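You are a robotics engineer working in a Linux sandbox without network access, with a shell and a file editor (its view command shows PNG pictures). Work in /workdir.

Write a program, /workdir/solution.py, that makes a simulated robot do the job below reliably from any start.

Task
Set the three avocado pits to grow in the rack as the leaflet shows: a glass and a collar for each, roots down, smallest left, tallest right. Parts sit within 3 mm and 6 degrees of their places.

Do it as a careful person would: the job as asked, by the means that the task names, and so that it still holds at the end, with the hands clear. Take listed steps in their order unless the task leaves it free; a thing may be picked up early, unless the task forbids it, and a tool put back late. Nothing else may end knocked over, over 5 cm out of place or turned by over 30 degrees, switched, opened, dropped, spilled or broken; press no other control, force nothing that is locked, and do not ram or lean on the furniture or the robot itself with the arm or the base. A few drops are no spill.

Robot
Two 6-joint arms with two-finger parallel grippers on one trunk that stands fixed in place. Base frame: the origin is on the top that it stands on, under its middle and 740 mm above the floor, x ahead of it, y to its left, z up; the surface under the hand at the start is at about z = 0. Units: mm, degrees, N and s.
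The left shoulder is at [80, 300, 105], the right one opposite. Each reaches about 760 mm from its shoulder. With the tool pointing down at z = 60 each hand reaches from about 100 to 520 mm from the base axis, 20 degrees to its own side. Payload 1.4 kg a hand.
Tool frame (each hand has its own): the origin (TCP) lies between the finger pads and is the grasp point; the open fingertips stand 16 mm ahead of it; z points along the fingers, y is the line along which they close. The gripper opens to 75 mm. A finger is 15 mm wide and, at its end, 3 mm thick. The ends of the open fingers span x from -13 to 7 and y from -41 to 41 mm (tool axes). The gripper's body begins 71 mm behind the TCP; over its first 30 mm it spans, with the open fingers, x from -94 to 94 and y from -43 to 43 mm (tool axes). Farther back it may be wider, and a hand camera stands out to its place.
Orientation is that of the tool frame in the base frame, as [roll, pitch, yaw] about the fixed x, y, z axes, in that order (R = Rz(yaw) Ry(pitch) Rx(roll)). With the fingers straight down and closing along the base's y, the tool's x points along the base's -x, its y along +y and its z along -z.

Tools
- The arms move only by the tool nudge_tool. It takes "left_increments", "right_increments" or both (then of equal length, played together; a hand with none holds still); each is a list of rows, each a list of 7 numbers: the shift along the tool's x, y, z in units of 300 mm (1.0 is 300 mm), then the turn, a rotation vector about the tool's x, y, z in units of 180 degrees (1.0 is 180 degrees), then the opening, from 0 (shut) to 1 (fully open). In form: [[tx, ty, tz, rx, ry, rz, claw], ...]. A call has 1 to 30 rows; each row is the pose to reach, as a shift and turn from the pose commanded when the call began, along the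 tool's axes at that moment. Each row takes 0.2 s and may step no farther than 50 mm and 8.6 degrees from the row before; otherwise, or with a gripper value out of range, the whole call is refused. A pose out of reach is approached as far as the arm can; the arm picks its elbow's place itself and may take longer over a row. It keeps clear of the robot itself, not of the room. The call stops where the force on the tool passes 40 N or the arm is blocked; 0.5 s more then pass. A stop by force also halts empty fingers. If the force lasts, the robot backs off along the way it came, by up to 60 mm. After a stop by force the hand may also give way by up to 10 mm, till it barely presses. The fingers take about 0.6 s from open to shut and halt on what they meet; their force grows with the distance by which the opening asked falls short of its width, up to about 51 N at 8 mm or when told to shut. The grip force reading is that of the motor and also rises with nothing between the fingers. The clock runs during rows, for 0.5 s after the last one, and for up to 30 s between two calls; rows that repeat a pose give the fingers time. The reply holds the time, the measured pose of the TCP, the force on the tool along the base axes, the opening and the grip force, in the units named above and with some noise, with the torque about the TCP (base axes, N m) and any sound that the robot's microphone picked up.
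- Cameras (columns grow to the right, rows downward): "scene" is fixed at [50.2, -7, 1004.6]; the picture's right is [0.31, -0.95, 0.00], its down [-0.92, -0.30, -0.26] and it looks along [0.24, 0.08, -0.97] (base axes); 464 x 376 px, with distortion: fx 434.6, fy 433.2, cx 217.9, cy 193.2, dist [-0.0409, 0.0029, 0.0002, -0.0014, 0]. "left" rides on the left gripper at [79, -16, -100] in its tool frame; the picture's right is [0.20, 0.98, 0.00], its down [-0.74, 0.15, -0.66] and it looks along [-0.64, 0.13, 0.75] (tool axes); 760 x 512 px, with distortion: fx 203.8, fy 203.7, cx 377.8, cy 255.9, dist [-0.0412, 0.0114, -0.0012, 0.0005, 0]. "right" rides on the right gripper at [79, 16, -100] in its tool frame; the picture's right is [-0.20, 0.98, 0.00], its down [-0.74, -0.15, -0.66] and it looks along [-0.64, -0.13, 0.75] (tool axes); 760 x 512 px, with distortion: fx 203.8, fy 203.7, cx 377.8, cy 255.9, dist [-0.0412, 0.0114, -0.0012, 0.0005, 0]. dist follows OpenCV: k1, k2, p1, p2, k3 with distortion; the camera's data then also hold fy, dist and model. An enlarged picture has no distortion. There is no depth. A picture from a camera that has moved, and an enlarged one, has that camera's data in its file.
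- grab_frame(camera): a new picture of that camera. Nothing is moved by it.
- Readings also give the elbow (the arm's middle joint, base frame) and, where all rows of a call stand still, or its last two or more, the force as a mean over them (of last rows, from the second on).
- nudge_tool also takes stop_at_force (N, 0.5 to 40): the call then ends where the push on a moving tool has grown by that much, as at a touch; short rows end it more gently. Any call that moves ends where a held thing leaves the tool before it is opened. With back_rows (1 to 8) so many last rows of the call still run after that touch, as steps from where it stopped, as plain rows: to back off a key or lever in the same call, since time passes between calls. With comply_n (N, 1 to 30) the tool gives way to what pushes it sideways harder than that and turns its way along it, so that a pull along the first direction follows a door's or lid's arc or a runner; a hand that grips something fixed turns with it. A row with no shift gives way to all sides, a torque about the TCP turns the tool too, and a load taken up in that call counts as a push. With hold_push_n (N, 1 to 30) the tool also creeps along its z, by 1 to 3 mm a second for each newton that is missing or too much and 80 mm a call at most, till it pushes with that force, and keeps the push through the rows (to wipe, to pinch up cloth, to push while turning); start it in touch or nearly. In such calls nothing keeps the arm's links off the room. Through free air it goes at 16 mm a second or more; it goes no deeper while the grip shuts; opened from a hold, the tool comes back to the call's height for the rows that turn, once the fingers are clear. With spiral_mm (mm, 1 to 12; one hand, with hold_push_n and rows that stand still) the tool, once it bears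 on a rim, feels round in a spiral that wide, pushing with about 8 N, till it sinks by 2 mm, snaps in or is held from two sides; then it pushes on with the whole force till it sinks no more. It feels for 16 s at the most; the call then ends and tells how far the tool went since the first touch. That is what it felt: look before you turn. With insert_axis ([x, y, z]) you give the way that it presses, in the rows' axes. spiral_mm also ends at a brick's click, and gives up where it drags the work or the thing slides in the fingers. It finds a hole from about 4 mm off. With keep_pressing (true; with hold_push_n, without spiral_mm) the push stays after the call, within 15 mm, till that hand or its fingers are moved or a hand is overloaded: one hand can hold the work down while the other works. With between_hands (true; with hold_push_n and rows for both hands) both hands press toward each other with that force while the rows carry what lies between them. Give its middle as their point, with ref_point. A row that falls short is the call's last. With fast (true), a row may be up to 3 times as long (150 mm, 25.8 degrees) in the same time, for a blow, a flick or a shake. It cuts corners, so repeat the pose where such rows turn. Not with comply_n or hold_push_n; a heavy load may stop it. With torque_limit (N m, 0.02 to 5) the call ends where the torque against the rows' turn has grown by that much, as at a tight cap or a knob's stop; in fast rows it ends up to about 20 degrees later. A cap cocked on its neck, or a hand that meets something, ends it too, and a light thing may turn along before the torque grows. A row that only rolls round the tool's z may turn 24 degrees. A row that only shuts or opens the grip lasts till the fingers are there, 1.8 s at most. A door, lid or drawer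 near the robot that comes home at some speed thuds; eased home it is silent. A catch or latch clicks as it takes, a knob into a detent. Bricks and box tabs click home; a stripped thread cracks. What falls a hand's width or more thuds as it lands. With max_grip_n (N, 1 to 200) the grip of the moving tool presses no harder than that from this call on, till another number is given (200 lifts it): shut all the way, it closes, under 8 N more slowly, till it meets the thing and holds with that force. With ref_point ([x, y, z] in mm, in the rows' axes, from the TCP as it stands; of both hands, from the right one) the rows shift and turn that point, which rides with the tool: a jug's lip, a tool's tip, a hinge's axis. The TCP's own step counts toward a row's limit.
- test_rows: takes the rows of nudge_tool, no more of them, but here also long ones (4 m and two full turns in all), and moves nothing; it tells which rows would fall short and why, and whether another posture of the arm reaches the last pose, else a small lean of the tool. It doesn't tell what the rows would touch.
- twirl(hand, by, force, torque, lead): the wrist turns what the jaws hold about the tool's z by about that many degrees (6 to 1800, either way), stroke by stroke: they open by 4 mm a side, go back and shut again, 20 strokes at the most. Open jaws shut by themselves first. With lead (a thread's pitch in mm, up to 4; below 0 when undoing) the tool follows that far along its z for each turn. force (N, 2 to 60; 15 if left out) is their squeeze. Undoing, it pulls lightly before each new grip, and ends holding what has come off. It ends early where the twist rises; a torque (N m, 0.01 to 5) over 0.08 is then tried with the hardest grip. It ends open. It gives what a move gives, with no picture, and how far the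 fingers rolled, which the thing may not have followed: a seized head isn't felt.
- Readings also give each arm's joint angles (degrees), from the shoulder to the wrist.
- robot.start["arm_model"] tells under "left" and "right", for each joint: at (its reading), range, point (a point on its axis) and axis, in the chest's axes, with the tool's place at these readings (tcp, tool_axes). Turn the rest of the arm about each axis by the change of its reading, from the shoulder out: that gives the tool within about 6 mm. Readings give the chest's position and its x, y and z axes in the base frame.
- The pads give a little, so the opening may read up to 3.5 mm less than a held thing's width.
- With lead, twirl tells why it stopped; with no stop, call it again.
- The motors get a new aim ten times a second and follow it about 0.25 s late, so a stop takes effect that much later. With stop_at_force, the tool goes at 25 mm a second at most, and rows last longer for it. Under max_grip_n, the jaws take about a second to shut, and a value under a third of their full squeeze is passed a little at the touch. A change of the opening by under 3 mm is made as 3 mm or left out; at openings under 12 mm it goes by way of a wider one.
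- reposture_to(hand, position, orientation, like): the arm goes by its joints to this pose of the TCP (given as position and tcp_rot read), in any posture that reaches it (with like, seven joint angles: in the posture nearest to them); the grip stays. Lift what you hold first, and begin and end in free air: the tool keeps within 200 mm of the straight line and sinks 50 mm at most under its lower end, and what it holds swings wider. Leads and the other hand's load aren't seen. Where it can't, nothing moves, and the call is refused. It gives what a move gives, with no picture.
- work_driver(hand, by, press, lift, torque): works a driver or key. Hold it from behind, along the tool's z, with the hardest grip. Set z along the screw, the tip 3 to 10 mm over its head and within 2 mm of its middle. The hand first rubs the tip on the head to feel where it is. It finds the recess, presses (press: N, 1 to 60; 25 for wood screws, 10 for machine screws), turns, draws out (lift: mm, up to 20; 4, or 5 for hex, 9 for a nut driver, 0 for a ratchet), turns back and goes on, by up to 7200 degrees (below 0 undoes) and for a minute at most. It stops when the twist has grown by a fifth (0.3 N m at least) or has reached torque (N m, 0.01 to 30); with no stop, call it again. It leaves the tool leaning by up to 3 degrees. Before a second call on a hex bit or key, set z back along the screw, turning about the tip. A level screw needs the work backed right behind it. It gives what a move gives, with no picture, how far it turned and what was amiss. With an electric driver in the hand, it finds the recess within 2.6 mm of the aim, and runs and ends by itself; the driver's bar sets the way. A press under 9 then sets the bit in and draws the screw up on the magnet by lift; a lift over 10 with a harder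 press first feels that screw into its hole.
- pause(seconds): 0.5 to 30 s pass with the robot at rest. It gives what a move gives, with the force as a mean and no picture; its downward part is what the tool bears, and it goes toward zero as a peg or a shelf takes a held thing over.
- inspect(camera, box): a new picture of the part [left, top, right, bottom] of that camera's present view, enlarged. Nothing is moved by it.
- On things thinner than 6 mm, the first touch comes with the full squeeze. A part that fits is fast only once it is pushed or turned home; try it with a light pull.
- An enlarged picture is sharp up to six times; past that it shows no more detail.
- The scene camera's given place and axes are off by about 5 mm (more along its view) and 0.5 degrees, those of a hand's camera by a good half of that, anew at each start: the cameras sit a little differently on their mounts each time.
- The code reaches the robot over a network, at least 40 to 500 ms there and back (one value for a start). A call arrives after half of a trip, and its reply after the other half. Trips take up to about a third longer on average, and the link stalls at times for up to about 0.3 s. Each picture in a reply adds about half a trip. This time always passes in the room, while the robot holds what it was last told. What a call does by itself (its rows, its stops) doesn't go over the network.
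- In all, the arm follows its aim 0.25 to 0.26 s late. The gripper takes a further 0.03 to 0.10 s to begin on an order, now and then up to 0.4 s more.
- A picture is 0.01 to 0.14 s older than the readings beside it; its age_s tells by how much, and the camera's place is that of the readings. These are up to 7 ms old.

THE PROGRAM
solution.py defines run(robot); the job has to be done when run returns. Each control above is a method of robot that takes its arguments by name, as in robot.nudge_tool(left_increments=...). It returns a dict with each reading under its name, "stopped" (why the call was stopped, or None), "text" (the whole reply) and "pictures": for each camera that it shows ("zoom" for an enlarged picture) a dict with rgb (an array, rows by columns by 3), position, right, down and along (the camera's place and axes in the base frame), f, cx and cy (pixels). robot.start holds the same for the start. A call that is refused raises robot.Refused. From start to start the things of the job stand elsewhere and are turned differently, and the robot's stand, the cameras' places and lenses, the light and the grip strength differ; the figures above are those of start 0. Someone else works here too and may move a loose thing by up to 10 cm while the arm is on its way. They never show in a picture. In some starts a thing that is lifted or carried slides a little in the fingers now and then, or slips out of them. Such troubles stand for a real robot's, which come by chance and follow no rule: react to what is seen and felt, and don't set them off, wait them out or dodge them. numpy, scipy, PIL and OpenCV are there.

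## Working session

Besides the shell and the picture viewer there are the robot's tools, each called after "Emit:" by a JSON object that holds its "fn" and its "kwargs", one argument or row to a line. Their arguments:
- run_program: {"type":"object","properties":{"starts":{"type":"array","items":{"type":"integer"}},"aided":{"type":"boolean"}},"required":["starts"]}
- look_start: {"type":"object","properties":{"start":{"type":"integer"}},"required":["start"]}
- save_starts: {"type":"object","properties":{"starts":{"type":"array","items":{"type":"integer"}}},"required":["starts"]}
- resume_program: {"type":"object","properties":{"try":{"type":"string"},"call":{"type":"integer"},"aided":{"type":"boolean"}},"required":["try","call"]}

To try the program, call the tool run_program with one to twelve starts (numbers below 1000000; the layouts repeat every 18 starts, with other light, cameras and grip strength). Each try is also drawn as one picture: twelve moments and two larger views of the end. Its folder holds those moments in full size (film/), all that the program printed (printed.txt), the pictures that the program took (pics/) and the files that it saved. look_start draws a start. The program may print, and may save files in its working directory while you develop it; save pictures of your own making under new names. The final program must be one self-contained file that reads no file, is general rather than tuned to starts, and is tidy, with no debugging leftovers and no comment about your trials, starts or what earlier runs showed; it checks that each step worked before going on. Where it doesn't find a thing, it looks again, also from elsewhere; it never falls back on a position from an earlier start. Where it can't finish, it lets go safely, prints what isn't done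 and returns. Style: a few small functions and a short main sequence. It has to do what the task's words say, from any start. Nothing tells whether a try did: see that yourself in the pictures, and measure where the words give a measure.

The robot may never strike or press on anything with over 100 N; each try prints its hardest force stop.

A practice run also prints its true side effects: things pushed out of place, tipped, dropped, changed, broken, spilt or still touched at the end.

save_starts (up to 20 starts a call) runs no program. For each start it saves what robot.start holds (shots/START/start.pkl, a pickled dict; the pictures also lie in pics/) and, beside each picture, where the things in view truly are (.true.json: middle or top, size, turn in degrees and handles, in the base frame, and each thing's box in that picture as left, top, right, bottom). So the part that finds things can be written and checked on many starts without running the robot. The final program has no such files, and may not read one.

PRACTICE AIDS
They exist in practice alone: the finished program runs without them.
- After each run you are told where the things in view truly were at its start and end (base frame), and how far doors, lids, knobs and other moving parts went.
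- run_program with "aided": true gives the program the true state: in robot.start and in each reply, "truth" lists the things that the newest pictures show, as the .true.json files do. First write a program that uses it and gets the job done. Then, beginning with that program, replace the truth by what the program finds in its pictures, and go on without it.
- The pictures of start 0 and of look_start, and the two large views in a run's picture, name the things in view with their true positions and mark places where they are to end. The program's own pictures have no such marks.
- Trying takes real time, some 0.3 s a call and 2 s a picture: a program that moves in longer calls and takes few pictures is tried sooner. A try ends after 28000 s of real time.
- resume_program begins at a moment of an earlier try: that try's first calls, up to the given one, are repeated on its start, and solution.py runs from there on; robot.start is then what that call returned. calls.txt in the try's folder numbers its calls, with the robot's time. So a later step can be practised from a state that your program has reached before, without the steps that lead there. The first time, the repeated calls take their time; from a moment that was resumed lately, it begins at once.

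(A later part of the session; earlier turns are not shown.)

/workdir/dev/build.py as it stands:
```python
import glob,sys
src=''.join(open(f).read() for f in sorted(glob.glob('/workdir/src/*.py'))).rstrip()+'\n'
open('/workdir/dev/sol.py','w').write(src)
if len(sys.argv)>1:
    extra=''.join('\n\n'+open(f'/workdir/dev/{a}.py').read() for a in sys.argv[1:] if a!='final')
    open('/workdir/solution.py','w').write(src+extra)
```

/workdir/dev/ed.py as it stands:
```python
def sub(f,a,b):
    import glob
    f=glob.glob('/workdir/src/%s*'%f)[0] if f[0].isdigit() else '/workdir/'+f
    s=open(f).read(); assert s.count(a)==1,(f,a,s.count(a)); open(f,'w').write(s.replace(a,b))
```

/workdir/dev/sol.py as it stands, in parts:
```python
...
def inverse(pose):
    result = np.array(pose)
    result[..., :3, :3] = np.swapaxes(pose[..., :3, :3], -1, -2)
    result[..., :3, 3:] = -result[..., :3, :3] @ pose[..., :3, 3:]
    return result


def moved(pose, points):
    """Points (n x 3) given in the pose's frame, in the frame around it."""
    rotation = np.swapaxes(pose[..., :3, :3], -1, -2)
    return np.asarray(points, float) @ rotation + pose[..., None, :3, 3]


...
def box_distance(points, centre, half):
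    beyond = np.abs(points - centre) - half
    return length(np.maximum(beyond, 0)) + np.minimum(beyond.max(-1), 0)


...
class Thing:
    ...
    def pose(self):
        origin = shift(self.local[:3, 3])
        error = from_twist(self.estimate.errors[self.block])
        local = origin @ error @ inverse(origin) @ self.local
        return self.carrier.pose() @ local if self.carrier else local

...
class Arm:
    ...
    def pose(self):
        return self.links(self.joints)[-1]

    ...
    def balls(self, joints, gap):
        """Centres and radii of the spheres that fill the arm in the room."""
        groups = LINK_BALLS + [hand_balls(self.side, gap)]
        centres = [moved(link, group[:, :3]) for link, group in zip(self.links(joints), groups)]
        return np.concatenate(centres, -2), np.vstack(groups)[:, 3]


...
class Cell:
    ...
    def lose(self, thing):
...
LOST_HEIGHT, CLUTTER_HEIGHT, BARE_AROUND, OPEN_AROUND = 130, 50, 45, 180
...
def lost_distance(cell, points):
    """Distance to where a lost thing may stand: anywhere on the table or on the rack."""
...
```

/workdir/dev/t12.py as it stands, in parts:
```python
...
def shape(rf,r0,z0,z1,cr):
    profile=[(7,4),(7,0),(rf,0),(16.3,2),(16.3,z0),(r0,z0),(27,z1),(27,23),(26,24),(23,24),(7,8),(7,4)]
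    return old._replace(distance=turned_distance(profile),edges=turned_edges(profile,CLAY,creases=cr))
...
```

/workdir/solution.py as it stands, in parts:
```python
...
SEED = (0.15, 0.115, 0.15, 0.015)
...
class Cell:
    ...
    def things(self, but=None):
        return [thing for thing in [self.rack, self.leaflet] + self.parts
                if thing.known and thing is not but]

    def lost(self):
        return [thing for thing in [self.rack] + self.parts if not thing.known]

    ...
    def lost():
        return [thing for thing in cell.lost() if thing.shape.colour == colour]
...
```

```bash
cd /workdir && cat src/00_head.py src/10_pose.py src/20_shape.py src/60_look.py
```

```text
"""Set three avocado pits to grow in the sprouting rack.

The outlines of known shapes are fitted to the pictures. One Kalman filter takes
these fits and keeps both the places of the things and the errors of the arms
and cameras. Grips and paths are planned on that estimate, and each part is
looked at before it is taken, while it is held and after it is let go.

Units are mm, degrees and N. A pose is a 4 x 4 matrix; most functions also take
a stack of them.
"""
from collections import namedtuple
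from contextlib import suppress
from itertools import accumulate, islice, product

import cv2
import numpy as np
from scipy import ndimage
from scipy.spatial.transform import Rotation

X, Y, Z = 0, 1, 2


class Setback(Exception):
    """A step did not work out; the job may go on after a new look."""


class Blocked(Setback):
    """There is no free way for a move, and nothing has moved."""


# ------------------------------------------------------------------------ poses

def shift(position):
    position = np.asarray(position, float)
    pose = np.tile(np.eye(4), position.shape[:-1] + (1, 1))
    pose[..., :3, 3] = position
    return pose


def slide(axis, distance):
    return shift(np.multiply.outer(distance, np.eye(3)[axis]))


def turn(axis, degrees):
    angle = np.radians(degrees)
    pose = np.tile(np.eye(4), np.shape(angle) + (1, 1))
    i, j = (axis + 1) % 3, (axis + 2) % 3
    pose[..., i, i] = pose[..., j, j] = np.cos(angle)
    pose[..., j, i], pose[..., i, j] = np.sin(angle), -np.sin(angle)
    return pose


def inverse(pose):
    result = np.array(pose)
    result[..., :3, :3] = np.swapaxes(pose[..., :3, :3], -1, -2)
    result[..., :3, 3:] = -result[..., :3, :3] @ pose[..., :3, 3:]
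    return result


def moved(pose, points):
    """Points (n x 3) given in the pose's frame, in the frame around it."""
    rotation = np.swapaxes(pose[..., :3, :3], -1, -2)
    return np.asarray(points, float) @ rotation + pose[..., None, :3, 3]


def from_twist(twist):
    """The pose for a shift and a rotation vector."""
    pose = shift(twist[..., :3])
    pose[..., :3, :3] = Rotation.from_rotvec(twist[..., 3:], degrees=True).as_matrix()
    return pose


def twist_between(start, end):
    """Shift and rotation vector from one pose to another, in the first one's axes."""
    step = inverse(start) @ end
    rotation = Rotation.from_matrix(step[..., :3, :3]).as_rotvec(degrees=True)
    return np.concatenate([step[..., :3, 3], rotation], -1)


def length(vectors):
    return np.sqrt(np.einsum("...i,...i", vectors, vectors))


def unit(vectors):
    return vectors / (length(vectors)[..., None] + 1e-9)


def tilt(pose):
    return np.degrees(np.arccos(np.clip(pose[..., Z, Z], -1, 1)))


# ----------------------------------------------------------------------- shapes

# A colour is (red - green, green - blue) over the brightness, how far a pixel of
# it may stray from that, and the least step that its outline shows.
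WOOD = (0.115, 0.11, 0.145, 0.02)
CLAY = (0.19, 0.078, 0.165, 0.02)
SEED = (0.15, 0.115, 0.15, 0.015)
ROOT = (0.035, 0.075, 0.07, 0.015)
STEM = (0.06, 0.14, 0.11, 0.02)
PRINT = (0.07, 0.07, 0.1, 0.02)
GLASS = (-0.05, 0.03, 9.0, 0.003)

# Short pieces of edge: where they are, how they run, the normals of the two
# faces that meet there, the colour inside, and whether the edge also shows
# where it is no outline.
Edges = namedtuple("Edges", "points tangents normals colours creases")
# distance: signed distance function. rests: the poses in which it is left on the
# table. falls: those in which a fall may leave it as well. balls: spheres
# (x, y, z, r) that fill it. middle: the height of its middle.
Shape = namedtuple("Shape", "distance edges colour rests falls balls middle",
                   defaults=[(), None, 0])


def joined(parts):
    return Edges(*(np.concatenate(column) for column in zip(*parts)))


def edge_pieces(points, tangents, first, second, colour, crease=False):
    points, tangents, first, second = np.broadcast_arrays(points, tangents, first, second)
    count = len(points)
    return Edges(points, tangents, np.stack([first, second], 1),
                 np.tile(colour, (count, 1)), np.full(count, crease))


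def straight_edge(start, end, first, second):
    run = np.subtract(end, start, dtype=float)
    points = np.linspace(start, end, int(length(run) / 5) + 2)[1:-1]
    return edge_pieces(points, unit(run), first, second, WOOD)


def around(radius, height, offset=0.0):
    angles = np.radians(np.arange(0, 360, 7.5) + offset)
    return np.c_[radius * np.cos(angles), radius * np.sin(angles), np.full(48, height)]


def round_edge(corner, first, second, colour, crease=False, centre=(0, 0, 0)):
    """A circle; the corner and the two normals are given as (radial, axial)."""
    edges = edge_pieces(around(*corner) + centre, around(1, 0, 90), around(*first),
                        around(*second), colour, crease)
    return Edges(*(column[::int(6 / corner[0]) + 1] for column in edges))


def turned_edges(profile, colour, creases=(), pitch=2.5):
    """Edges of a body of revolution, from its (radius, height) line going up."""
    profile = np.array(profile, float)
    runs = np.diff(profile, axis=0)
    normals = unit(runs)[:, ::-1] * (1, -1)
    parts = [round_edge(profile[i], normals[i - 1], normals[i], colour, i in creases)
             for i in range(1, len(runs))]
    for start, run, normal in zip(profile, runs, normals):
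        count = int(length(run) / pitch) + 1
        for part in (np.arange(count) + 0.5) / count:
            parts.append(edge_pieces(
                around(*(start + part * run), 3.75), around(*unit(run), 3.75),
                around(*normal), around(*normal, 7.5), colour))
    return joined(parts)


def turned_distance(profile):
    """Signed distance to a body of revolution, tabulated near its section."""
    low, high, fine = np.array([-90, -120]), np.array([90, 160]), 4
    section = np.vstack([profile, np.array(profile)[::-1] * (-1, 1)])
    mask = np.zeros((fine * (high - low) + 1)[::-1], np.uint8)
    cv2.fillPoly(mask, [np.rint((section - low) * fine).astype(np.int32)], 1)
    table = (ndimage.distance_transform_edt(1 - mask)
             - ndimage.distance_transform_edt(mask)) / fine

    def distance(points):
        place = np.stack([length(points[..., :2]), points[..., Z]], -1)
        near = np.clip(place, low, high)
        cell = np.rint((near - low) * fine).astype(int)
        listed = table[cell[..., 1], cell[..., 0]]
        return np.copysign(np.hypot(listed, length(place - near)), listed)
    return distance


def box_distance(points, centre, half):
    beyond = np.abs(points - centre) - half
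    return length(np.maximum(beyond, 0)) + np.minimum(beyond.max(-1), 0)


def ball_distance(points, centres, radii):
    squares = (length(points)[..., None] ** 2 + length(centres)[..., None, :] ** 2
               - 2 * points @ np.swapaxes(centres, -1, -2))
    return (np.sqrt(np.abs(squares)) - radii).min(-1)


def ball_row(start, end, radius, count):
    return np.c_[np.linspace(start, end, count), np.full(count, radius)]


def ball_ring(radius, height, size):
    return np.c_[around(radius - size, height)[::6], np.full(8, size)]


def tipped(profile, middle, tilts, pitch=15):
    """Poses of a body of revolution on the table, at these tilts and all ways round."""
    poses = np.array([turn(Z, way) @ turn(Y, angle) @ slide(Z, -middle) for angle in tilts
                      for way in range(0, 360 if angle % 180 else 1, pitch)])
    lowest = moved(poses, np.insert(profile, Y, 0, axis=1))[..., Z].min(1)
    return list(slide(Z, -lowest) @ poses)


HOLE_PITCH, HOLE_RADIUS, RACK_FLOOR, RACK_TOP, COLLAR_TOP = 78, 20.6, 20, 82, 24


def rack_distance(points):
    folded = np.concatenate([np.abs(points[..., :2]), points[..., 2:]], -1)
    off_hole = np.minimum(folded[..., X], np.abs(folded[..., X] - HOLE_PITCH))
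    top = np.maximum(box_distance(folded, (0, 0, 77), (130, 32, 5)),
                     HOLE_RADIUS - np.hypot(off_hole, folded[..., Y]))
    base = box_distance(folded, (0, 0, 11), (130, 45, 9))
    post = box_distance(folded, (123, 0, 46), (7, 32, 26))
    return np.minimum(top, np.minimum(base, post))


def rack_shape():
    """The origin is under the middle; the labelled front looks along -y."""
    parts = []
    for (width, z, up), side in product(
            [(31.9, 81.8, 1), (31.9, 72.3, -1), (44.8, 19.5, 1), (44.8, 2.5, -1)], (-1, 1)):
        x, y = 129.75 * side, width * side
        parts.append(straight_edge((-x, y, z), (x, y, z), (0, 0, up), (0, side, 0)))
        parts.append(straight_edge((x, -y, z), (x, y, z), (0, 0, up), (side, 0, 0)))
    for end, side in product((-1, 1), repeat=2):
        x, y = 129.75 * end, 31.8 * side
        parts.append(straight_edge((x, y, 20), (x, y, 82), (end, 0, 0), (0, side, 0)))
    for x, (z, up) in product((-HOLE_PITCH, 0, HOLE_PITCH), [(82, 1), (72.3, -1)]):
        parts.append(round_edge((HOLE_RADIUS, z), (0, up), (-1, 0), WOOD, up > 0, (x, 0, 0)))
    return Shape(rack_distance, joined(parts), WOOD, turn(Z, np.arange(0, 180, 6)))


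def glass_shape():
    """The origin is in the middle of the foot."""
    profile = [(0, 0), (18.8, 0), (20, 1.2), (20, 90), (0, 90)]
    bore = [(0, 5.7), (17.2, 5.7), (17.2, 84)]
    edges = [turned_edges(profile, GLASS), turned_edges(bore, GLASS),
             round_edge((17.2, 90), (0, 1), (-1, 0), GLASS)]
    balls = [ball_row((0, 0, 20), (0, 0, 70), 20, 4), ball_ring(20, 4, 4), ball_ring(20, 86, 4)]
    return Shape(turned_distance(profile), joined(edges), GLASS, [np.eye(4)],
                 tipped(profile, 45, [90, 180, 70, 110]), np.vstack(balls), 45)


def collar_shape():
    """The origin is in the middle of the foot."""
    profile = [(7, 4), (7, 0), (14.7, 0), (16.3, 2), (16.3, 9), (23.5, 9), (27, 12.6), (27, 23),
               (26, 24), (23, 24), (7, 8), (7, 4)]
    balls = [ball_ring(27.5, 17, 8), ball_ring(17, 8, 8)]
    return Shape(turned_distance(profile), turned_edges(profile, CLAY, creases=[1, 2, 9]), CLAY,
                 [np.eye(4)], tipped(profile, 12, [180, 25, 55, 90, 125, 155], 30),
                 np.vstack(balls), 12)


def pit_shape(root_end, stem_end, leafy=False):
    """The origin is the centre of the seed's round end; the stem points along z."""
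    seed = [(2.3, -18.2), (6, -17.3), (12.3, -13.8), (16.8, -7.5), (18.4, -0.5), (17.3, 7.8),
            (14, 15.5), (8.8, 22), (2, 25.5)]
    root = [(0, root_end), (1.3, root_end), seed[0]]
    stem = [seed[-1], (1.7, stem_end), (0, stem_end)]
    crown = [(11, stem_end + 14), (12, stem_end + 28), (0, stem_end + 28)]
    edges = [turned_edges(seed, SEED), turned_edges(root, ROOT, pitch=4)]
    balls = [[(0, 0, 0, 18), (0, 0, 11, 14)], ball_row((0, 0, root_end + 2), (0, 0, -25), 2, 6)]
    if stem_end > 30:
        edges.append(turned_edges(stem[:2] if leafy else stem, STEM))
        balls.append(ball_row((0, 0, 31), (0, 0, stem_end - 2), 2, 5))
    if leafy:
        balls.append([(0, 0, stem_end + 18, 13)])
    profile = root + seed + (stem[:2] + crown if leafy else stem)
    return Shape(turned_distance(profile), joined(edges), SEED,
                 slide(Z, -0.7) @ tipped(seed, 0, [90]), tipped(seed, 0, [70, 110]),
                 np.vstack(balls))


def leaflet_shape():
    """A slanted board on a prop; the origin is in the middle of its lower edge."""
    slant = turn(X, -30)

    def distance(points):
        return box_distance(moved(inverse(slant), points), (0, 200, 153), (210, 200, 153))
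    middles = zip([-150, -50, 50, 150] * 2, [197, 187, 184, 180, 44, 36, 56, 66])
    drawings = []
    for (x, z), angle in product(middles, np.radians(np.arange(0, 360, 15))):
        outward = np.array([np.cos(angle), 0, np.sin(angle)])
        point, normal = moved(slant, [outward * (44, 0, 17) + (x, 0, z), outward])
        drawings.append(edge_pieces([point], normal, normal, normal, PRINT))
    return Shape(distance, joined(drawings), PRINT, turn(Z, np.arange(-130, -50, 3)))


# ---------------------------------------------------------------------- looking

def meets(thing, points, rays):
    pose = thing.pose()
    return ray_hits(thing.shape.distance, moved(inverse(pose), points),
                    unit(rays) @ pose[:3, :3], length(rays))


def hidden_from(cell, eye, points, but=None, arms=None):
    """Which points an arm or a thing keeps an eye from seeing."""
    rays = eye - points
    hidden = ray_hits(trunk_distance, points, unit(rays), 0.8 * length(rays))
    for thing in cell.things(but):
        if thing.shape.colour != GLASS or but:
            hidden |= meets(thing, points, rays)
    for arm, joints in arms or [(arm, arm.joints) for arm in cell.arms]:
        centres, radii = arm.balls(joints, arm.felt_gap)
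        apart = length(centres - eye)
        along = np.clip(unit(-rays) @ (centres - eye).T, 0, length(rays)[:, None])
        misses = length(eye - along[..., None] * unit(rays)[:, None] - centres)
        hidden |= ((misses < radii * (1.1 + radii / 200) + 2) & (apart > radii + 25)).any(1)
    return hidden


def hidden_in(cell, camera, but=None):
    """Tests points in a camera's frame: are they hidden, and is a brown thing behind them?"""
    pose = camera.pose()

    def test(seen):
        points, backed = moved(pose, seen), np.zeros(len(seen), bool)
        for thing in cell.things(but):
            if thing.shape.colour in (WOOD, CLAY, SEED):
                backed |= meets(thing, points, 400 * unit(points - pose[:3, 3]))
        return hidden_from(cell, pose[:3, 3], points, but), backed
    return test


def outline_points(thing):
    return moved(thing.pose(), thing.shape.edges.points[::7])


def close_picture(cell, camera, points, margin):
    """An enlarged picture of these points with so many mm around them, if they show."""
    view, seen = camera.view, moved(inverse(camera.pose()), points)
    seen = seen[view.contains(view.project(seen))]
    if not len(seen):
        return None
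    pixels = view.project(seen)
    half = np.ptp(pixels, axis=0) / 2 + margin * view.focal / np.median(seen[:, Z])
    half = view.size * np.clip(np.max(half / view.size), 1 / 12, 1 / 2)
    middle = np.clip((pixels.min(0) + pixels.max(0)) / 2, half, view.size - half)
    box = np.rint(np.r_[middle - half, middle + half]).astype(int).tolist()
    return Picture(cell.robot.inspect(camera=camera.name, box=box)["pictures"]["zoom"], camera)


def observe(cell, picture, thing):
    """Correct the estimate by how a thing shows; tells whether its outline was found.

    The answer is None where too little of the thing is in sight.
    """
    if not picture:
        return None
    camera, estimate = picture.camera, cell.estimate
    block = np.union1d(camera.blocks(), thing.blocks())

    def seen_pose():
        return inverse(camera.pose()) @ thing.pose()

    hidden = hidden_in(cell, camera, thing)
    jacobian = estimate.jacobian(seen_pose, block)
    expected = 2 * estimate.spread_of(jacobian) + np.diag(spread(1, 0.5) ** 2)
    slack = jacobian[:, thing.block] * thing.freedom
    fit = fit_outline(picture, thing.shape, seen_pose(), expected, hidden)
    for size in (1, 6):
        if fit.count and fit.share < 0.85:
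            prior = expected + size * slack @ slack.T
            looser = fit_outline(picture, thing.shape, seen_pose(), prior, hidden)
            fit = looser if looser.share > fit.share + 0.05 + 12 / fit.count else fit
    found = bool(fit.share > (0.78 if thing is cell.rack else 0.62))
    if found:
        measured = seen_pose() @ from_twist(fit.offset)
        noise = fit.noise + np.diag(spread(0.1, 0.1) ** 2)
        if estimate.surprise(jacobian, fit.offset, noise) > 25:
            estimate.loosen(thing.block, thing.freedom / 2)
            if camera.carrier:
                estimate.loosen(camera.carrier.play, 2 * Arm.PLAY)
        noise *= max(1, estimate.surprise(jacobian, fit.offset, noise) / 12)
        estimate.update(seen_pose, block, measured, noise)
    return found if found or fit.count > 50 else None


def look(cell, camera, things, margin=15):
    """Observe these things in one enlarged picture; tells for each whether it was seen."""
    picture = close_picture(cell, camera, np.vstack([outline_points(t) for t in things]), margin)
    return [observe(cell, picture, thing) for thing in things]


def cameras_of(cell):
    return [arm.camera for arm in cell.arms] + [cell.scene]


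def look_all_round(cell, things):
    """Look with every camera; tells for each thing whether most that could saw it."""
    answers = zip(*[look(cell, camera, things) for camera in cameras_of(cell)])
    return [seen.count(True) >= seen.count(False) if set(seen) != {None} else None
            for seen in answers]


def keep_track(cell):
    """Make sure that nothing on the table or on top of the glasses has been moved."""
    tops = [part for step, part in cell.placed.items() if step >= 3 and step + 3 not in cell.placed]
    things = [thing for thing in cell.things(but=cell.leaflet) if not thing.carrier] + tops
    seen = dict(zip(things, look(cell, cell.scene, things)))
    if len(tops) > 1 and all(seen[part] for part in tops):
        seen[cell.rack] = True
    for thing in things:
        if not seen[thing] and look_all_round(cell, [thing]) == [False]:
            cell.lose(thing)
            raise Setback(f"the {thing.name} isn't where it was")


def viewpoint(arm, target, distance, slant):
    """The point so far over a target, on a line that slants toward the arm's foot."""
    x, y = arm.foot[:2, 3] - target[:2]
    return target + distance * (turn(Z, np.degrees(np.arctan2(y, x))) @ turn(Y, slant))[:3, Z]


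def random_postures(cell):
    low, high = (-70, -50, 35, -75, 30, -100), (90, 60, 160, 80, 150, 100)
    return cell.random.uniform(low, high, (30000, 6))


def go_and_face(cell, arm, points, eye, keep_off=()):
    """Bring an arm's camera near this eye point if it can, with a free sight of these points.

    keep_off lists postures that the other arm is going to take.
    """
    other = cell.other(arm)
    postures = np.vstack([arm.joints, random_postures(cell)])
    cameras = arm.links(postures)[-1] @ arm.camera.local
    aimed = unit(moved(inverse(cameras), [points.mean(0)])[:, 0]) @ (0, -0.4, 0.92) > 0.95
    postures, eyes = postures[aimed], cameras[aimed, :3, 3]
    room = clearances(cell, arm, postures, arm.felt_gap).min(-1)
    centres, radii = arm.balls(postures, arm.felt_gap)
    for joints in keep_off:
        apart = ball_distance(centres, *other.balls(joints, FULL_GAP)) - radii
        room = np.fmin(room, apart.min(-1) - 20)
    way = length(postures - arm.joints)
    costs = length(eyes - eye) + 0.4 * way + 40 * (way > 0)
    free = np.flatnonzero((room > 35) & (joint_margin(postures) > 5))
    nearest = sorted(free, key=costs.item)[:40]
    for index in nearest:
        arms = [(arm, postures[index]), (other, other.joints)]
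        costs[index] += 600 * hidden_from(cell, eyes[index], points, arms=arms).mean()
    for index in sorted(nearest, key=costs.item)[:4]:
        with suppress(Blocked):
            if way[index]:
                travel(cell, arm, postures[index])
            return
```

```bash
cd /workdir && cat src/30_arm.py src/40_pic.py
```

```text
# ------------------------------------------------------------------ the estimate

class Estimate:
    """A Kalman filter on small errors, to which arms and things add blocks."""

    def __init__(self):
        self.errors, self.covariance = np.zeros(0), np.zeros((0, 0))

    def add(self, spread):
        block = np.arange(len(spread)) + len(self.errors)
        self.errors = np.pad(self.errors, (0, len(spread)))
        self.covariance = np.pad(self.covariance, (0, len(spread)))
        self.reset(block, spread)
        return block

    def reset(self, block, spread, kept=0.0):
        """Forget these errors, or all but the kept share of them."""
        self.errors[block] *= kept
        self.covariance[block] *= kept
        self.covariance[:, block] *= kept
        self.loosen(block, np.sqrt(1 - kept ** 2) * np.array(spread))

    def loosen(self, block, spread):
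        self.covariance[block, block] += np.square(spread)

    def jacobian(self, pose_function, block):
        """How the pose that the function gives depends on these errors."""
        here, probes = pose_function(), []
        for index in block:
            self.errors[index] += 0.01
            probes.append(pose_function())
            self.errors[index] -= 0.01
        result = np.zeros((6, len(self.errors)))
        result[:, block] = twist_between(here, np.array(probes)).T / 0.01
        return result

    def spread_of(self, jacobian):
        return jacobian @ self.covariance @ jacobian.T

    def surprise(self, jacobian, offset, noise):
        return offset @ np.linalg.solve(self.spread_of(jacobian) + noise, offset)

    def update(self, pose_function, block, measured, noise):
        """Take in a measurement of the pose that the function gives."""
        before = self.errors
        for _ in range(2):
            jacobian = self.jacobian(pose_function, block)
            offset = twist_between(pose_function(), measured) + jacobian @ (self.errors - before)
            linked = jacobian @ self.covariance
            gain = np.linalg.solve(self.spread_of(jacobian) + noise, linked).T
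            self.errors = before + gain @ offset
        self.covariance -= gain @ linked
        self.covariance = (self.covariance + self.covariance.T) / 2


def spread(distance, angle):
    return np.repeat([distance, angle], 3).astype(float)


def level_spread(distance, angle):
    """The spread of a pose that is free only along the table."""
    return np.array([distance, distance, 0, 0, 0, angle], float)


class Thing:
    """Something rigid that stands in the room, or rides on an arm or a thing."""

    def __init__(self, estimate, name, shape=None):
        self.estimate, self.name, self.shape = estimate, name, shape
        self.block = estimate.add(spread(0, 0))
        self.local = self.carrier = self.last_seen = None
        self.freedom = spread(0, 0)

    @property
    def known(self):
        return self.local is not None and getattr(self.carrier, "known", True)

    def put(self, pose, freedom, carrier=None):
        """Start afresh from this pose; freedom is how far off it may be."""
        self.local = inverse(carrier.pose()) @ pose if carrier else pose
        self.carrier, self.freedom = carrier, freedom
        self.estimate.reset(self.block, freedom)

    def forget(self):
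        self.last_seen = self.pose()[:3, 3] * (1, 1, 0)
        self.local = self.carrier = None

    def pose(self):
        origin = shift(self.local[:3, 3])
        error = from_twist(self.estimate.errors[self.block])
        local = origin @ error @ inverse(origin) @ self.local
        return self.carrier.pose() @ local if self.carrier else local

    def blocks(self):
        return np.r_[self.block, self.carrier.blocks()] if self.carrier else self.block

    def distance(self, points):
        return self.shape.distance(moved(inverse(self.pose()), points))


# --------------------------------------------------------------------- the arms

JOINT_LOW = np.array([-100, -88, 30, -88, 8, -118])
JOINT_HIGH = np.array([120, 118, 172, 88, 172, 118])
UPPER_ARM, FOREARM, WRIST = 264, (-60, 0, 245), 74
WRIST_TO_TOOL = np.array([44, 0, 166.3])
FINGERTIP, FULL_GAP = (7, 0, 16), 75


def link_poses(side, joints):
    """Poses of the six links of an ideal arm on its base; the last is the tool."""
    q = np.moveaxis(joints, -1, 0)
    return list(accumulate([
        turn(Z, -side * q[0]),
        slide(X, 20) @ turn(Y, q[1]),
        slide(Z, UPPER_ARM) @ turn(Y, q[2]),
        shift(FOREARM) @ turn(Y, q[3]),
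        slide(Z, WRIST) @ turn(X, side * (90 - q[4])),
        turn(Z, -side * q[5]) @ shift(WRIST_TO_TOOL)], np.matmul))


def joints_for(side, tool):
    """Joint angles of an ideal arm for a tool pose on its base; nan out of reach."""
    x, y, z = np.moveaxis(moved(tool, [-WRIST_TO_TOOL])[..., 0, :], -1, 0)
    swing = np.arctan2(y, x)
    axes = turn(Z, -np.degrees(swing)) @ tool
    pitch = np.arctan2(axes[..., X, Z], axes[..., Z, Z]) % (2 * np.pi)
    yaw = np.arcsin(np.clip(axes[..., Y, Z], -1, 1))
    roll = np.arctan2(axes[..., Y, X], axes[..., Y, Y])
    out, up = np.hypot(x, y) - 20 - WRIST * np.sin(pitch), z - WRIST * np.cos(pitch)
    forearm = length(np.array(FOREARM))
    cosine = (out ** 2 + up ** 2 - UPPER_ARM ** 2 - forearm ** 2) / (2 * UPPER_ARM * forearm)
    bend = np.arccos(np.where(np.abs(cosine) < 1, cosine, np.nan))
    shoulder = np.arctan2(out, up) - np.arctan2(forearm * np.sin(bend),
                                                UPPER_ARM + forearm * np.cos(bend))
    elbow = bend - np.arctan2(FOREARM[X], FOREARM[Z])
    return np.degrees(np.stack([-side * swing, shoulder, elbow, pitch - shoulder - elbow,
                                np.pi / 2 + side * yaw, -side * roll], -1))


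def gravity_torques(joints):
    """Roughly what the arm's own weight asks of each joint, in N m."""
    q = np.radians(np.moveaxis(joints, -1, 0))
    pitch = q[1] + q[2] + q[3]
    wrist = (1 + 0.5 * np.sin(q[4])) * np.sin(pitch) - 0.2 * np.cos(pitch)
    elbow = wrist + 5 * np.sin(q[1] + q[2] - 0.24)
    return np.stack([0 * wrist, elbow + 8 * np.sin(q[1]), elbow, wrist,
                     -0.5 * np.cos(pitch) * np.cos(q[4]), 0 * wrist], -1)


def joint_margin(joints):
    """Degrees to a joint limit, or till the wrist is over the shoulder; negative beyond."""
    margin = np.minimum(joints - JOINT_LOW, JOINT_HIGH - joints).min(-1)
    wrist_ahead = link_poses(0, joints)[4][..., X, 3]
    return np.nan_to_num(np.minimum(margin, (wrist_ahead - 50) / 3), nan=-99)


def hand_balls(side, gap):
    """Spheres that fill the fingers, the gripper and its camera, in the tool frame."""
    sections = [(14.5, -6, 1.6, 3), (9, -9, 2.2, 3), (2, -14, 3.2, 3), (-7, -20, 4.5, 3),
                (-18, -30, 6.5, 3), (-32, -50, 8.5, 4), (-52, -96, 11, 5)]
    balls = [ball_row((7.5 - size, sign * (gap / 2 + size), z),
                      (back + size, sign * (gap / 2 + size), z), size, count)
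             for (z, back, size, count), sign in product(sections, (-1, 1))]
    balls += [ball_row((x, -34, -68), (x, 34, -68), 12, 4) for x in (-4, -44, -84)]
    balls += [ball_row((-44, 0, -100), (-44, 0, -168), 31, 3),
              ball_row((0, -3 * side, -117), (54, -12 * side, -109), 6, 5),
              [(-82, 0, -92, 19), (81, -16 * side, -103, 19)]]
    return np.vstack(balls)


LINK_BALLS = [
    ball_row((0, 0, -60), (10, 0, 0), 48, 2),
    ball_row((0, 0, 70), (0, 0, 210), 38, 4),
    np.vstack([[(-15, 0, 5, 58), (-64, -24, 42, 34), (-64, 24, 42, 34)],
               ball_row((-60, 0, 90), (-60, 0, 245), 36, 6)]),
    ball_row((-62, 0, 15), (-62, 0, 72), 36, 2),
    np.zeros((0, 4))]


class Arm:
    """One arm: its readings, and the errors found in them."""

    PLAY = spread(0.45, 0.15)

    def __init__(self, estimate, name, start):
        self.estimate, self.name = estimate, name
        self.side = 1 if name == "left" else -1
        self.foot = shift(np.add(start["chest position"], (60, 300 * self.side, 0)))
        self.foot_errors = estimate.add(spread(3, 0.6))
        self.offsets = estimate.add([1, 1, 1, 2, 1.5, 2])
        self.sag = estimate.add([0, 0.08, 0.1, 0.5, 0.5, 0])
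        self.gains = estimate.add([0.003] * 6)
        self.play = estimate.add(self.PLAY)
        self.held, self.gap = None, FULL_GAP
        self.joints = np.zeros(6)
        self.read(start)
        self.camera = Camera(estimate, name, start, self)

    def read(self, reply):
        reading = shift(reply[self.name + "_position"])
        angles = reply[self.name + "_tcp_rot"]
        reading[:3, :3] = Rotation.from_euler("xyz", angles, degrees=True).as_matrix()
        joints = joints_for(self.side, inverse(self.foot) @ reading)
        kept = np.exp(-length(joints - self.joints) / 40)
        self.estimate.reset(self.play, self.PLAY, kept)
        if self.held:
            self.estimate.loosen(self.held.block, np.sqrt(1 - kept) * spread(0.5, 1.5))
        self.reading, self.joints = reading, joints
        self.felt_gap = reply[self.name + "_finger_gap"]
        self.force = np.array(reply[self.name + "_contact_force"])

    def reading_at(self, joints):
        return self.foot @ link_poses(self.side, joints)[-1]

    def joint_errors(self, joints):
        errors = self.estimate.errors
        return (errors[self.offsets] + errors[self.sag] * gravity_torques(joints)
                + errors[self.gains] * joints)

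    def true_foot(self):
        return self.foot @ from_twist(self.estimate.errors[self.foot_errors])

    def links(self, joints):
        """Where the links truly are at these joint readings."""
        foot = self.true_foot()
        poses = [foot @ link for link in link_poses(self.side, joints + self.joint_errors(joints))]
        poses[-1] = poses[-1] @ from_twist(self.estimate.errors[self.play])
        return poses

    def solve(self, tool):
        """The joint readings at which the tool truly has this pose."""
        play = from_twist(self.estimate.errors[self.play])
        ideal = joints_for(self.side, inverse(self.true_foot()) @ tool @ inverse(play))
        return ideal - self.joint_errors(ideal - self.joint_errors(ideal))

    def pose(self):
        return self.links(self.joints)[-1]

    def blocks(self):
        return np.r_[self.foot_errors, self.offsets, self.sag, self.gains, self.play]

    def balls(self, joints, gap):
        """Centres and radii of the spheres that fill the arm in the room."""
        groups = LINK_BALLS + [hand_balls(self.side, gap)]
        centres = [moved(link, group[:, :3]) for link, group in zip(self.links(joints), groups)]
        return np.concatenate(centres, -2), np.vstack(groups)[:, 3]


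# --------------------------------------------------------------------- pictures

def given_pose(data):
    pose = shift(data["position"])
    axes = np.array([data["right"], data["down"], data["along"]]).T
    pose[:3, :3] = Rotation.from_matrix(axes).as_matrix()
    return pose


def grey_balance(rgb):
    """Channel gains that make the commonest bright colour, the table's, grey."""
    pixels = cv2.blur(rgb.astype(np.float32), (5, 5))[::4, ::4].reshape(-1, 3) + 1
    pixels = pixels[(pixels.min(1) >= np.median(pixels.min(1))) & (pixels.max(1) < 250)]
    return 1 / np.median(pixels / pixels.mean(1, keepdims=True), axis=0)


def chroma(rgb):
    return -np.diff(rgb, axis=-1) / (rgb.sum(-1, keepdims=True) + 20)


class Picture:
    """A picture in balanced colours, with the lens of the camera that took it."""

    def __init__(self, data, camera):
        self.camera, self.pose = camera, camera.pose()
        self.rgb = (data["rgb"] * camera.balance).astype(np.float32)
        self.grain = np.median(np.abs(np.diff(self.rgb[::3, ::2], axis=1))) * 0.8 + 0.3
        self.size = np.array(self.rgb.shape[1::-1])
        self.focal = np.array([data["f"], data.get("fy", data["f"])])
        self.centre = np.array([data["cx"], data["cy"]])
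        self.distortion = data.get("dist", np.zeros(5))
        self.arm_balls = []

    def project(self, points):
        """Pixels of points that are given in the camera's frame."""
        slopes = np.clip(points[..., :2] / np.maximum(points[..., 2:], 1e-3), -4, 4)
        x, y = np.moveaxis(slopes, -1, 0)
        k1, k2, p1, p2, k3 = self.distortion
        r2 = x * x + y * y
        radial = 1 + r2 * (k1 + r2 * (k2 + r2 * k3))
        bent = [x * radial + 2 * p1 * x * y + p2 * (r2 + 2 * x * x),
                y * radial + 2 * p2 * x * y + p1 * (r2 + 2 * y * y)]
        return np.stack(bent, -1) * self.focal + self.centre

    def contains(self, pixels, border=3):
        return ((pixels >= border) & (pixels < self.size - border)).all(-1)

    def sample(self, pixels):
        grid = pixels.astype(np.float32)
        return cv2.remap(self.rgb, grid, None, cv2.INTER_LINEAR, borderMode=cv2.BORDER_REPLICATE)


class Camera(Thing):
    """A camera that sits a little off its given place, in the room or on an arm."""

    def __init__(self, estimate, name, start, arm=None):
        super().__init__(estimate, name)
        data = start["pictures"][name]
        self.put(given_pose(data), spread(2.5, 0.3) if arm else spread(8, 0.5), arm)
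        self.balance = grey_balance(data["rgb"])
        self.view = Picture(data, self)


def ray_hits(distance, starts, directions, lengths):
    """Which of these rays enter the shape that has this distance function."""
    travelled, hit = np.full(len(starts), 1.5), np.zeros(len(starts), bool)
    for _ in range(22):
        free = distance(starts + directions * np.minimum(travelled, lengths)[:, None])
        hit |= free < -0.7
        travelled += np.maximum(free, 0) + 1.5
    return hit


def visible_edges(shape, seen_pose, picture, hidden):
    """The edges of a shape that show at this pose in the camera's frame."""
    edges = shape.edges
    to_eye = inverse(seen_pose)[:3, 3] - edges.points
    facing = np.einsum("nki,ni->nk", edges.normals, to_eye) > 0
    outline = facing[:, 0] != facing[:, 1]
    chosen = np.flatnonzero(outline | (edges.creases & facing[:, 0]))
    seen = moved(seen_pose, edges.points[chosen])
    rays = to_eye[chosen]
    covered, backed = hidden(seen)
    if shape.colour == GLASS:
        backed = np.zeros(len(seen), bool)
    else:
        inner = ray_hits(shape.distance, edges.points[chosen], -unit(rays), 300) | ~outline[chosen]
        covered |= ray_hits(shape.distance, edges.points[chosen], unit(rays), length(rays))
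        covered |= inner & ~edges.creases[chosen]
        backed |= inner
    keep = np.flatnonzero(picture.contains(picture.project(seen)) & ~covered)
    spots = np.rint(unit(seen[keep]) * length(seen_pose[:3, 3]) / 2)
    keep = keep[np.unique(spots, axis=0, return_index=True)[1]]
    return Edges(*(column[chosen[keep]] for column in edges[:4]), backed[keep])


def edge_lines(picture, edges, seen_pose):
    """Pixels of the edges, their outward normals, and their motion with the pose."""
    def pixels_at(points, pose=seen_pose):
        return picture.project(moved(pose, points))
    pixels = pixels_at(edges.points)
    normals = unit(pixels_at(edges.points + 0.1 * edges.tangents) - pixels)[:, ::-1] * (1, -1)
    outward = pixels_at(edges.points + 0.1 * edges.normals.sum(1)) - pixels
    normals *= np.where((outward * normals).sum(1) < 0, -1, 1)[:, None]
    probes = pixels_at(edges.points, seen_pose @ from_twist(0.01 * np.eye(6)))
    return pixels, normals, ((probes - pixels) * normals).sum(-1).T / 0.01


def passes(ratio):
    """A soft test of whether a ratio is over one."""
    return 1 - 1 / (1 + np.maximum(ratio, 0) ** 4)


def edge_evidence(picture, edges, pixels, normals, reach):
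    """Offsets along each normal, and how much each looks like that edge."""
    pitch = max(0.5, reach / 60)
    offsets = np.arange(-reach - 3, reach + 3.1, pitch)
    lines = pixels[:, None] + normals[:, None] * offsets[:, None]
    along = normals[:, None, ::-1] * (1, -1)
    rgb = np.mean([picture.sample(lines + along * k) for k in range(-3, 4)], 0)
    rgb = ndimage.gaussian_filter1d(rgb, 0.6 / pitch, 1, mode="nearest")
    slope = length(np.gradient(rgb, pitch, axis=1))
    span = max(1, round(2.5 / pitch))
    steepest = ndimage.maximum_filter1d(slope, 2 * span + 1, 1)
    sharp = passes(steepest / (picture.grain + 0.012 * rgb.mean(-1)))
    peak = (slope / (steepest + 1e-9)) ** 4
    peak /= ndimage.convolve1d(peak, np.ones(2 * span + 1), 1) + 1e-9
    strangeness = length(chroma(rgb) - edges.colours[:, None, :2])
    strangeness = ndimage.uniform_filter1d(strangeness, span, 1)
    inside, outside = np.roll(strangeness, span, 1), np.roll(strangeness, -span, 1)
    tolerance, least_step = edges.colours[:, 2:3], edges.colours[:, 3:4]
    stepped = np.where(edges.creases[:, None], 0.7, passes((outside - inside) / least_step))
    evidence = peak * sharp * stepped * (inside < tolerance)
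    return offsets[span:-span], evidence[:, span:-span]


def match_edges(evidence, offsets, expected, width):
    """For each edge, the offset near the expected one and the trust in it."""
    window = np.exp(-0.5 * ((offsets[:, None] - offsets) / width) ** 2)
    cells = np.rint(np.interp(expected, offsets, np.arange(len(offsets)))).astype(int)
    rows = np.arange(len(evidence))
    total = (evidence @ window)[rows, cells] * (np.abs(expected) < offsets[-1]) + 1e-9
    moment = (evidence * offsets @ window)[rows, cells]
    return np.clip(moment / total, offsets[0], offsets[-1]), total / (total + 0.3)


def best_step(evidence, offsets, jacobian, stiffness, offset):
    """The change of pose that meets the most edges, sought from many starts."""
    reach = offsets[-1]
    scatter = np.linalg.inv(stiffness + jacobian.T @ jacobian * 25 / len(jacobian) / reach ** 2)
    steps = TRIALS @ np.linalg.cholesky(scatter).T
    for width in np.maximum(np.geomspace(reach / 5, reach / 16, 8), 1.2):
        found, trust = match_edges(evidence, offsets, steps @ jacobian.T, width)
        weighted = jacobian.T * trust[:, None] / width ** 2
        pull = weighted @ found[..., None] - stiffness @ offset[:, None]
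        steps = np.linalg.solve(weighted @ jacobian + stiffness, pull)[..., 0]
    strain = np.einsum("ki,ij,kj->k", steps + offset, stiffness, steps + offset)
    return steps[np.argmax(trust.sum(1) - strain / 2)]


# offset: twist from the expected pose. noise: its covariance. share: how much of
# the outline that should show was found. count: how many pieces that outline has.
Fit = namedtuple("Fit", "offset noise share count")
NO_FIT = Fit(np.zeros(6), np.eye(6), 0.0, 0)
TRIALS = np.random.default_rng(0).normal(size=(48, 6)) * np.linspace(0, 1.5, 48)[:, None]


def fit_outline(picture, shape, seen_pose, prior, hidden):
    """Pull a shape onto the edges in the picture, from coarse to fine."""
    stiffness, offset = np.linalg.inv(prior), np.zeros(6)
    for scale in (3, 1.8, 0.6, 0):
        pose = seen_pose @ from_twist(offset)
        edges = visible_edges(shape, pose, picture, hidden)
        if len(edges.points) < 25:
            return NO_FIT
        pixels, normals, jacobian = edge_lines(picture, edges, pose)
        doubt = np.sqrt(np.einsum("ni,ij,nj->n", jacobian, prior, jacobian))
        reach = 4 + scale * min(np.percentile(doubt, 80), 50)
        offsets, evidence = edge_evidence(picture, edges, pixels, normals, reach)
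        step = best_step(evidence, offsets, jacobian, stiffness, offset)
        offset = twist_between(seen_pose, pose @ from_twist(step))
    per_mm = length(jacobian[:, :3])
    trust = match_edges(evidence, offsets, jacobian @ step, max(1.2, 0.4 * np.median(per_mm)))[1]
    # Neighbouring pieces err together, so that more of them tell little more.
    variances = (0.3 ** 2 + (0.2 * per_mm) ** 2) * (4 + len(trust) / 25)
    weighted = jacobian.T * trust / variances
    noise = np.linalg.inv(weighted @ jacobian + 1e-4 * np.eye(6))
    if_thicker = noise @ weighted @ (0.3 + 0.2 * per_mm)
    share = np.average(trust > 0.45, weights=np.where(edges.creases, 0.3, 1))
    return Fit(offset, noise + np.outer(if_thicker, if_thicker), share, len(trust))
```

```bash
cd /workdir/dev && grep -n "def lost_distance" -A 9 ../src/50_cell.py | head -20; grep -n "def search" -A 5 ../src/70_find.py; cat ed.py; cat mm.sh
```

```text
122:def lost_distance(cell, points):
123-    """Distance to where a lost thing may stand: anywhere on the table or on the rack."""
124-    distance = points[..., Z] - LOST_HEIGHT
125-    if not cell.rack.known:
126-        return distance
127-    from_rack = moved(inverse(cell.rack.pose()), points)
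128-    return np.minimum(distance, box_distance(from_rack, (0, 0, 100), (130, 45, LOST_HEIGHT)))
129-
130-
131-def room_around(cell, points, but=None):
176:def search(cell):
177-    """Look over the table, from ever other places, until all things are found."""
178-    pictures = []
179-    for scatter, slant in ((10, 10), (40, 50), (80, 10), (100, 50), (100, 10), (140, 10)):
180-        for arm in cell.arms:
181-            target = cell.lost()[0].last_seen
def sub(f,a,b):
    import glob
    f=glob.glob('/workdir/src/%s*'%f)[0] if f[0].isdigit() else '/workdir/'+f
    s=open(f).read(); assert s.count(a)==1,(f,a,s.count(a)); open(f,'w').write(s.replace(a,b))
cd /workdir/dev; python3 build.py; export OMP_NUM_THREADS=1 OPENBLAS_NUM_THREADS=1
python3 mock.py "list($1)[::2]" $2 $3 $4 > /tmp/m1 2>&1 & python3 mock.py "list($1)[1::2]" $2 $3 $4 > /tmp/m2 2>&1; wait; sort -n /tmp/m1 /tmp/m2
```

```bash
cd /workdir/dev && python3 - <<'E'
from ed import sub
sub('50','''def lost_distance(cell, points):
    """Distance to where a lost thing may stand: anywhere on the table or on the rack."""
    distance = points[..., Z] - LOST_HEIGHT
    if not cell.rack.known:
        return distance
    from_rack = moved(inverse(cell.rack.pose()), points)
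    return np.minimum(distance, box_distance(from_rack, (0, 0, 100), (130, 45, LOST_HEIGHT)))
''','''def lost_distance(cell, arm, points):
    """Distance to where a lost thing may stand: on the table, or on the rack if the arm is off it."""
    def over_rack(points):
        from_rack = moved(inverse(cell.rack.pose()), points)
        return box_distance(from_rack, (0, 0, 100), (130, 45, LOST_HEIGHT))

    centres, radii = arm.balls(arm.joints, arm.felt_gap)
    off_rack = cell.rack.known and np.all(over_rack(centres) > radii)
    return np.minimum(points[..., Z] - LOST_HEIGHT, over_rack(points) if off_rack else np.inf)
''')
sub('50','lost_distance(cell, centres[..., upper:, :])','lost_distance(cell, arm, centres[..., upper:, :])')
sub('70','''    """Look over the table, from ever other places, until all things are found."""
    pictures = []
''','''    """Look over the table, from ever other places, until all things are found.

    The loose pits are sought together, since one may have knocked another away.
    """
    pictures, pits = [], [part for part in cell.parts if part.is_pit and not part.carrier]
    if not all(pit.known for pit in pits):
        for pit in filter(lambda pit: pit.known, pits):
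            cell.lose(pit)
''')
E
grep -n "carrier" ../src/*.py | head -50
```

```text
../src/30_arm.py:71:        self.local = self.carrier = self.last_seen = None
../src/30_arm.py:76:        return self.local is not None and getattr(self.carrier, "known", True)
../src/30_arm.py:78:    def put(self, pose, freedom, carrier=None):
../src/30_arm.py:80:        self.local = inverse(carrier.pose()) @ pose if carrier else pose
../src/30_arm.py:81:        self.carrier, self.freedom = carrier, freedom
../src/30_arm.py:86:        self.local = self.carrier = None
../src/30_arm.py:92:        return self.carrier.pose() @ local if self.carrier else local
../src/30_arm.py:95:        return np.r_[self.block, self.carrier.blocks()] if self.carrier else self.block
../src/50_cell.py:83:            if part.is_pit and part.carrier is thing:
../src/60_look.py:85:            if camera.carrier:
../src/60_look.py:86:                estimate.loosen(camera.carrier.play, 2 * Arm.PLAY)
../src/60_look.py:112:    things = [thing for thing in cell.things(but=cell.leaflet) if not thing.carrier] + tops
../src/70_find.py:107:def identify(cell, things, poses, carrier=None):
../src/70_find.py:117:        thing.put(pose, freedom_at(pose), carrier)
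../src/70_find.py:148:        glass.put(poses[1], glass.freedom, glass.carrier)
../src/70_find.py:181:    pictures, pits = [], [part for part in cell.parts if part.is_pit and not part.carrier]
../src/80_job.py:89:    return shift(part.pose()[:3, 3]) if part.is_pit and part.carrier else part.pose()
../src/80_job.py:96:    parts = [part for part in parts if part.carrier] or parts
../src/80_job.py:147:        if part.shape.colour == GLASS and part.last_seen is not None and not part.carrier:
../src/80_job.py:159:    lift = part.kind.depth + HOVER if part.carrier else LIFT
../src/80_job.py:288:def let_go(cell, arm, pose, freedom, carrier=None):
../src/80_job.py:290:    part.put(pose, freedom, carrier)
```

```bash
cd /workdir/dev && python3 - <<'E'
from ed import sub
sub('70','''    pictures, pits = [], [part for part in cell.parts if part.is_pit and not part.carrier]
    if not all(pit.known for pit in pits):
        for pit in filter(lambda pit: pit.known, pits):
            cell.lose(pit)
''','''    pictures, pit_lost = [], any(thing.shape.colour == SEED for thing in cell.lost())
    for thing in cell.things():
        if pit_lost and thing.shape.colour == SEED and not thing.carrier:
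            cell.lose(thing)
''')
sub('50','''    """Distance to where a lost thing may stand: on the table, or on the rack if the arm is off it."""''','''    """Distance to where a lost thing may be: on the table, or on the rack if the arm isn't."""''')
E
bash mm.sh 'range(18)' q 2>&1 | tail -20; cd /workdir; python3 dev/build.py hooks; wc -l solution.py
```

```text
1882 solution.py
```

```bash
cd /workdir/dev && cat /tmp/m1 /tmp/m2 | head; sed -n 1,200p mock.py | tail -40
```

```text
            if rows[-1,6]: s.r[h+'_finger_gap']=rows[-1,6]*75
            elif 'max_grip_n' in k: s.r[h+'_finger_gap']-=14
            return dict(s.r,stopped=None)
        def grab_frame(s,camera): R.pics+=1;return st
        def inspect(s,camera,box): R.pics+=1;return {'pictures':{'zoom':st['pictures'][camera]}}
    def observe(cell,pic,th):
        if not pic: return None
        n=len(visible_edges(th.shape,inverse(pic.pose)@th.pose(),pic,hidden_in(cell,pic.camera,th)).points)
        if v: print('   ',pic.camera.name[0],th.name,n,'d %.0f'%length((pic.pose-th.pose())[:3,3]),file=sys.stderr)
        if n>=25: cell.estimate.reset(th.block,spread(.3,.5))
        return True if n>=25 else None
    def find(cell,pictures,colour):
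        for th in [t for t in cell.lost() if t.shape.colour==colour]+[cell.leaflet]:
            for w in W:
                if not th.known and w[0]==th.name and not any(length((t.pose()-w[1])[:3,3])<5 for t in cell.things()) and len(w)==2:
                    th.put(w[1],ON_TABLE)
                    if th is not cell.leaflet: cell.extent=np.maximum(cell.extent,(outline_points(th)@BEARINGS.T).max(0))
    def mk(r): C.append(Cell(r));return C[0]
    def pk(cell,arm,part,grip):
        ev.append('%s%s%.0f'%(arm.name[0].upper(),part.name[0],np.degrees(np.arctan2(-grip[2,0],-grip[2,2]))));w=min(W,key=lambda w:length((w[1]-part.pose())[:3,3]));pick(cell,arm,part,grip);w.append(1)
    def ps(cell,k): p=plan_step(cell,k);ev.append('%.0f:'%p.cost);return p
    sol.plan_step=ps
    def gf(cell,arm,*a):
        n=R.n;go_and_face(cell,arm,*a)
        if n==R.n: ev.append('STAY'+arm.name[0])
    sol.go_and_face=gf
    def pd(*a): put_down(*a);ev.append('DOWN')
    def ho(*a): t=time.time();hand_over(*a);ev.append('HAND%.0fs'%(time.time()-t))
    sol.hand_over=ho
    def sb(s,*a): Exception.__init__(s,*a);ev.append('<%s>'%a[0])
    Setback.__init__=sb
    sol.observe,sol.find,sol.Cell,sol.pick,sol.put_down=observe,find,mk,pk,pd
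    sol.likely_poses=lambda c,p,sh:[[c.leaflet.pose()]];sol.lettering=lambda c,p,side:bool(lettering(c,p,side))*(2 if side<0 else -1.2)
    t=time.time()
    with contextlib.redirect_stdout(io.StringIO()): run(R())
    ev2=[e for i,e in enumerate(ev) if e[0] not in '<S' or e not in ev[:i]]
    if 'q' not in sys.argv or len(C[0].placed)<9 or R.worst[0]<-2 or any(e[0] in '<' or 'LIM' in e for e in ev): print(s+18*seed,'OK' if len(C[0].placed)==9 else 'FAIL%d'%len(C[0].placed),'%dc %dp %dr %.0fs'%(R.n,R.pics,R.rows,time.time()-t),*R.worst,__import__('re').sub(r'\d+: .[gc]\d+ (?=\d)','',' '.join(ev2)).replace(': ',':'),flush=True)
    return C[0]
if __name__=='__main__':
    for s in eval(sys.argv[1]): mock(s%18,s//18,'move' in sys.argv,'v' in sys.argv)
```

```bash
cd /workdir && python3 dev/build.py hooks && grep -c "DROP" solution.py
```

```text
0
```

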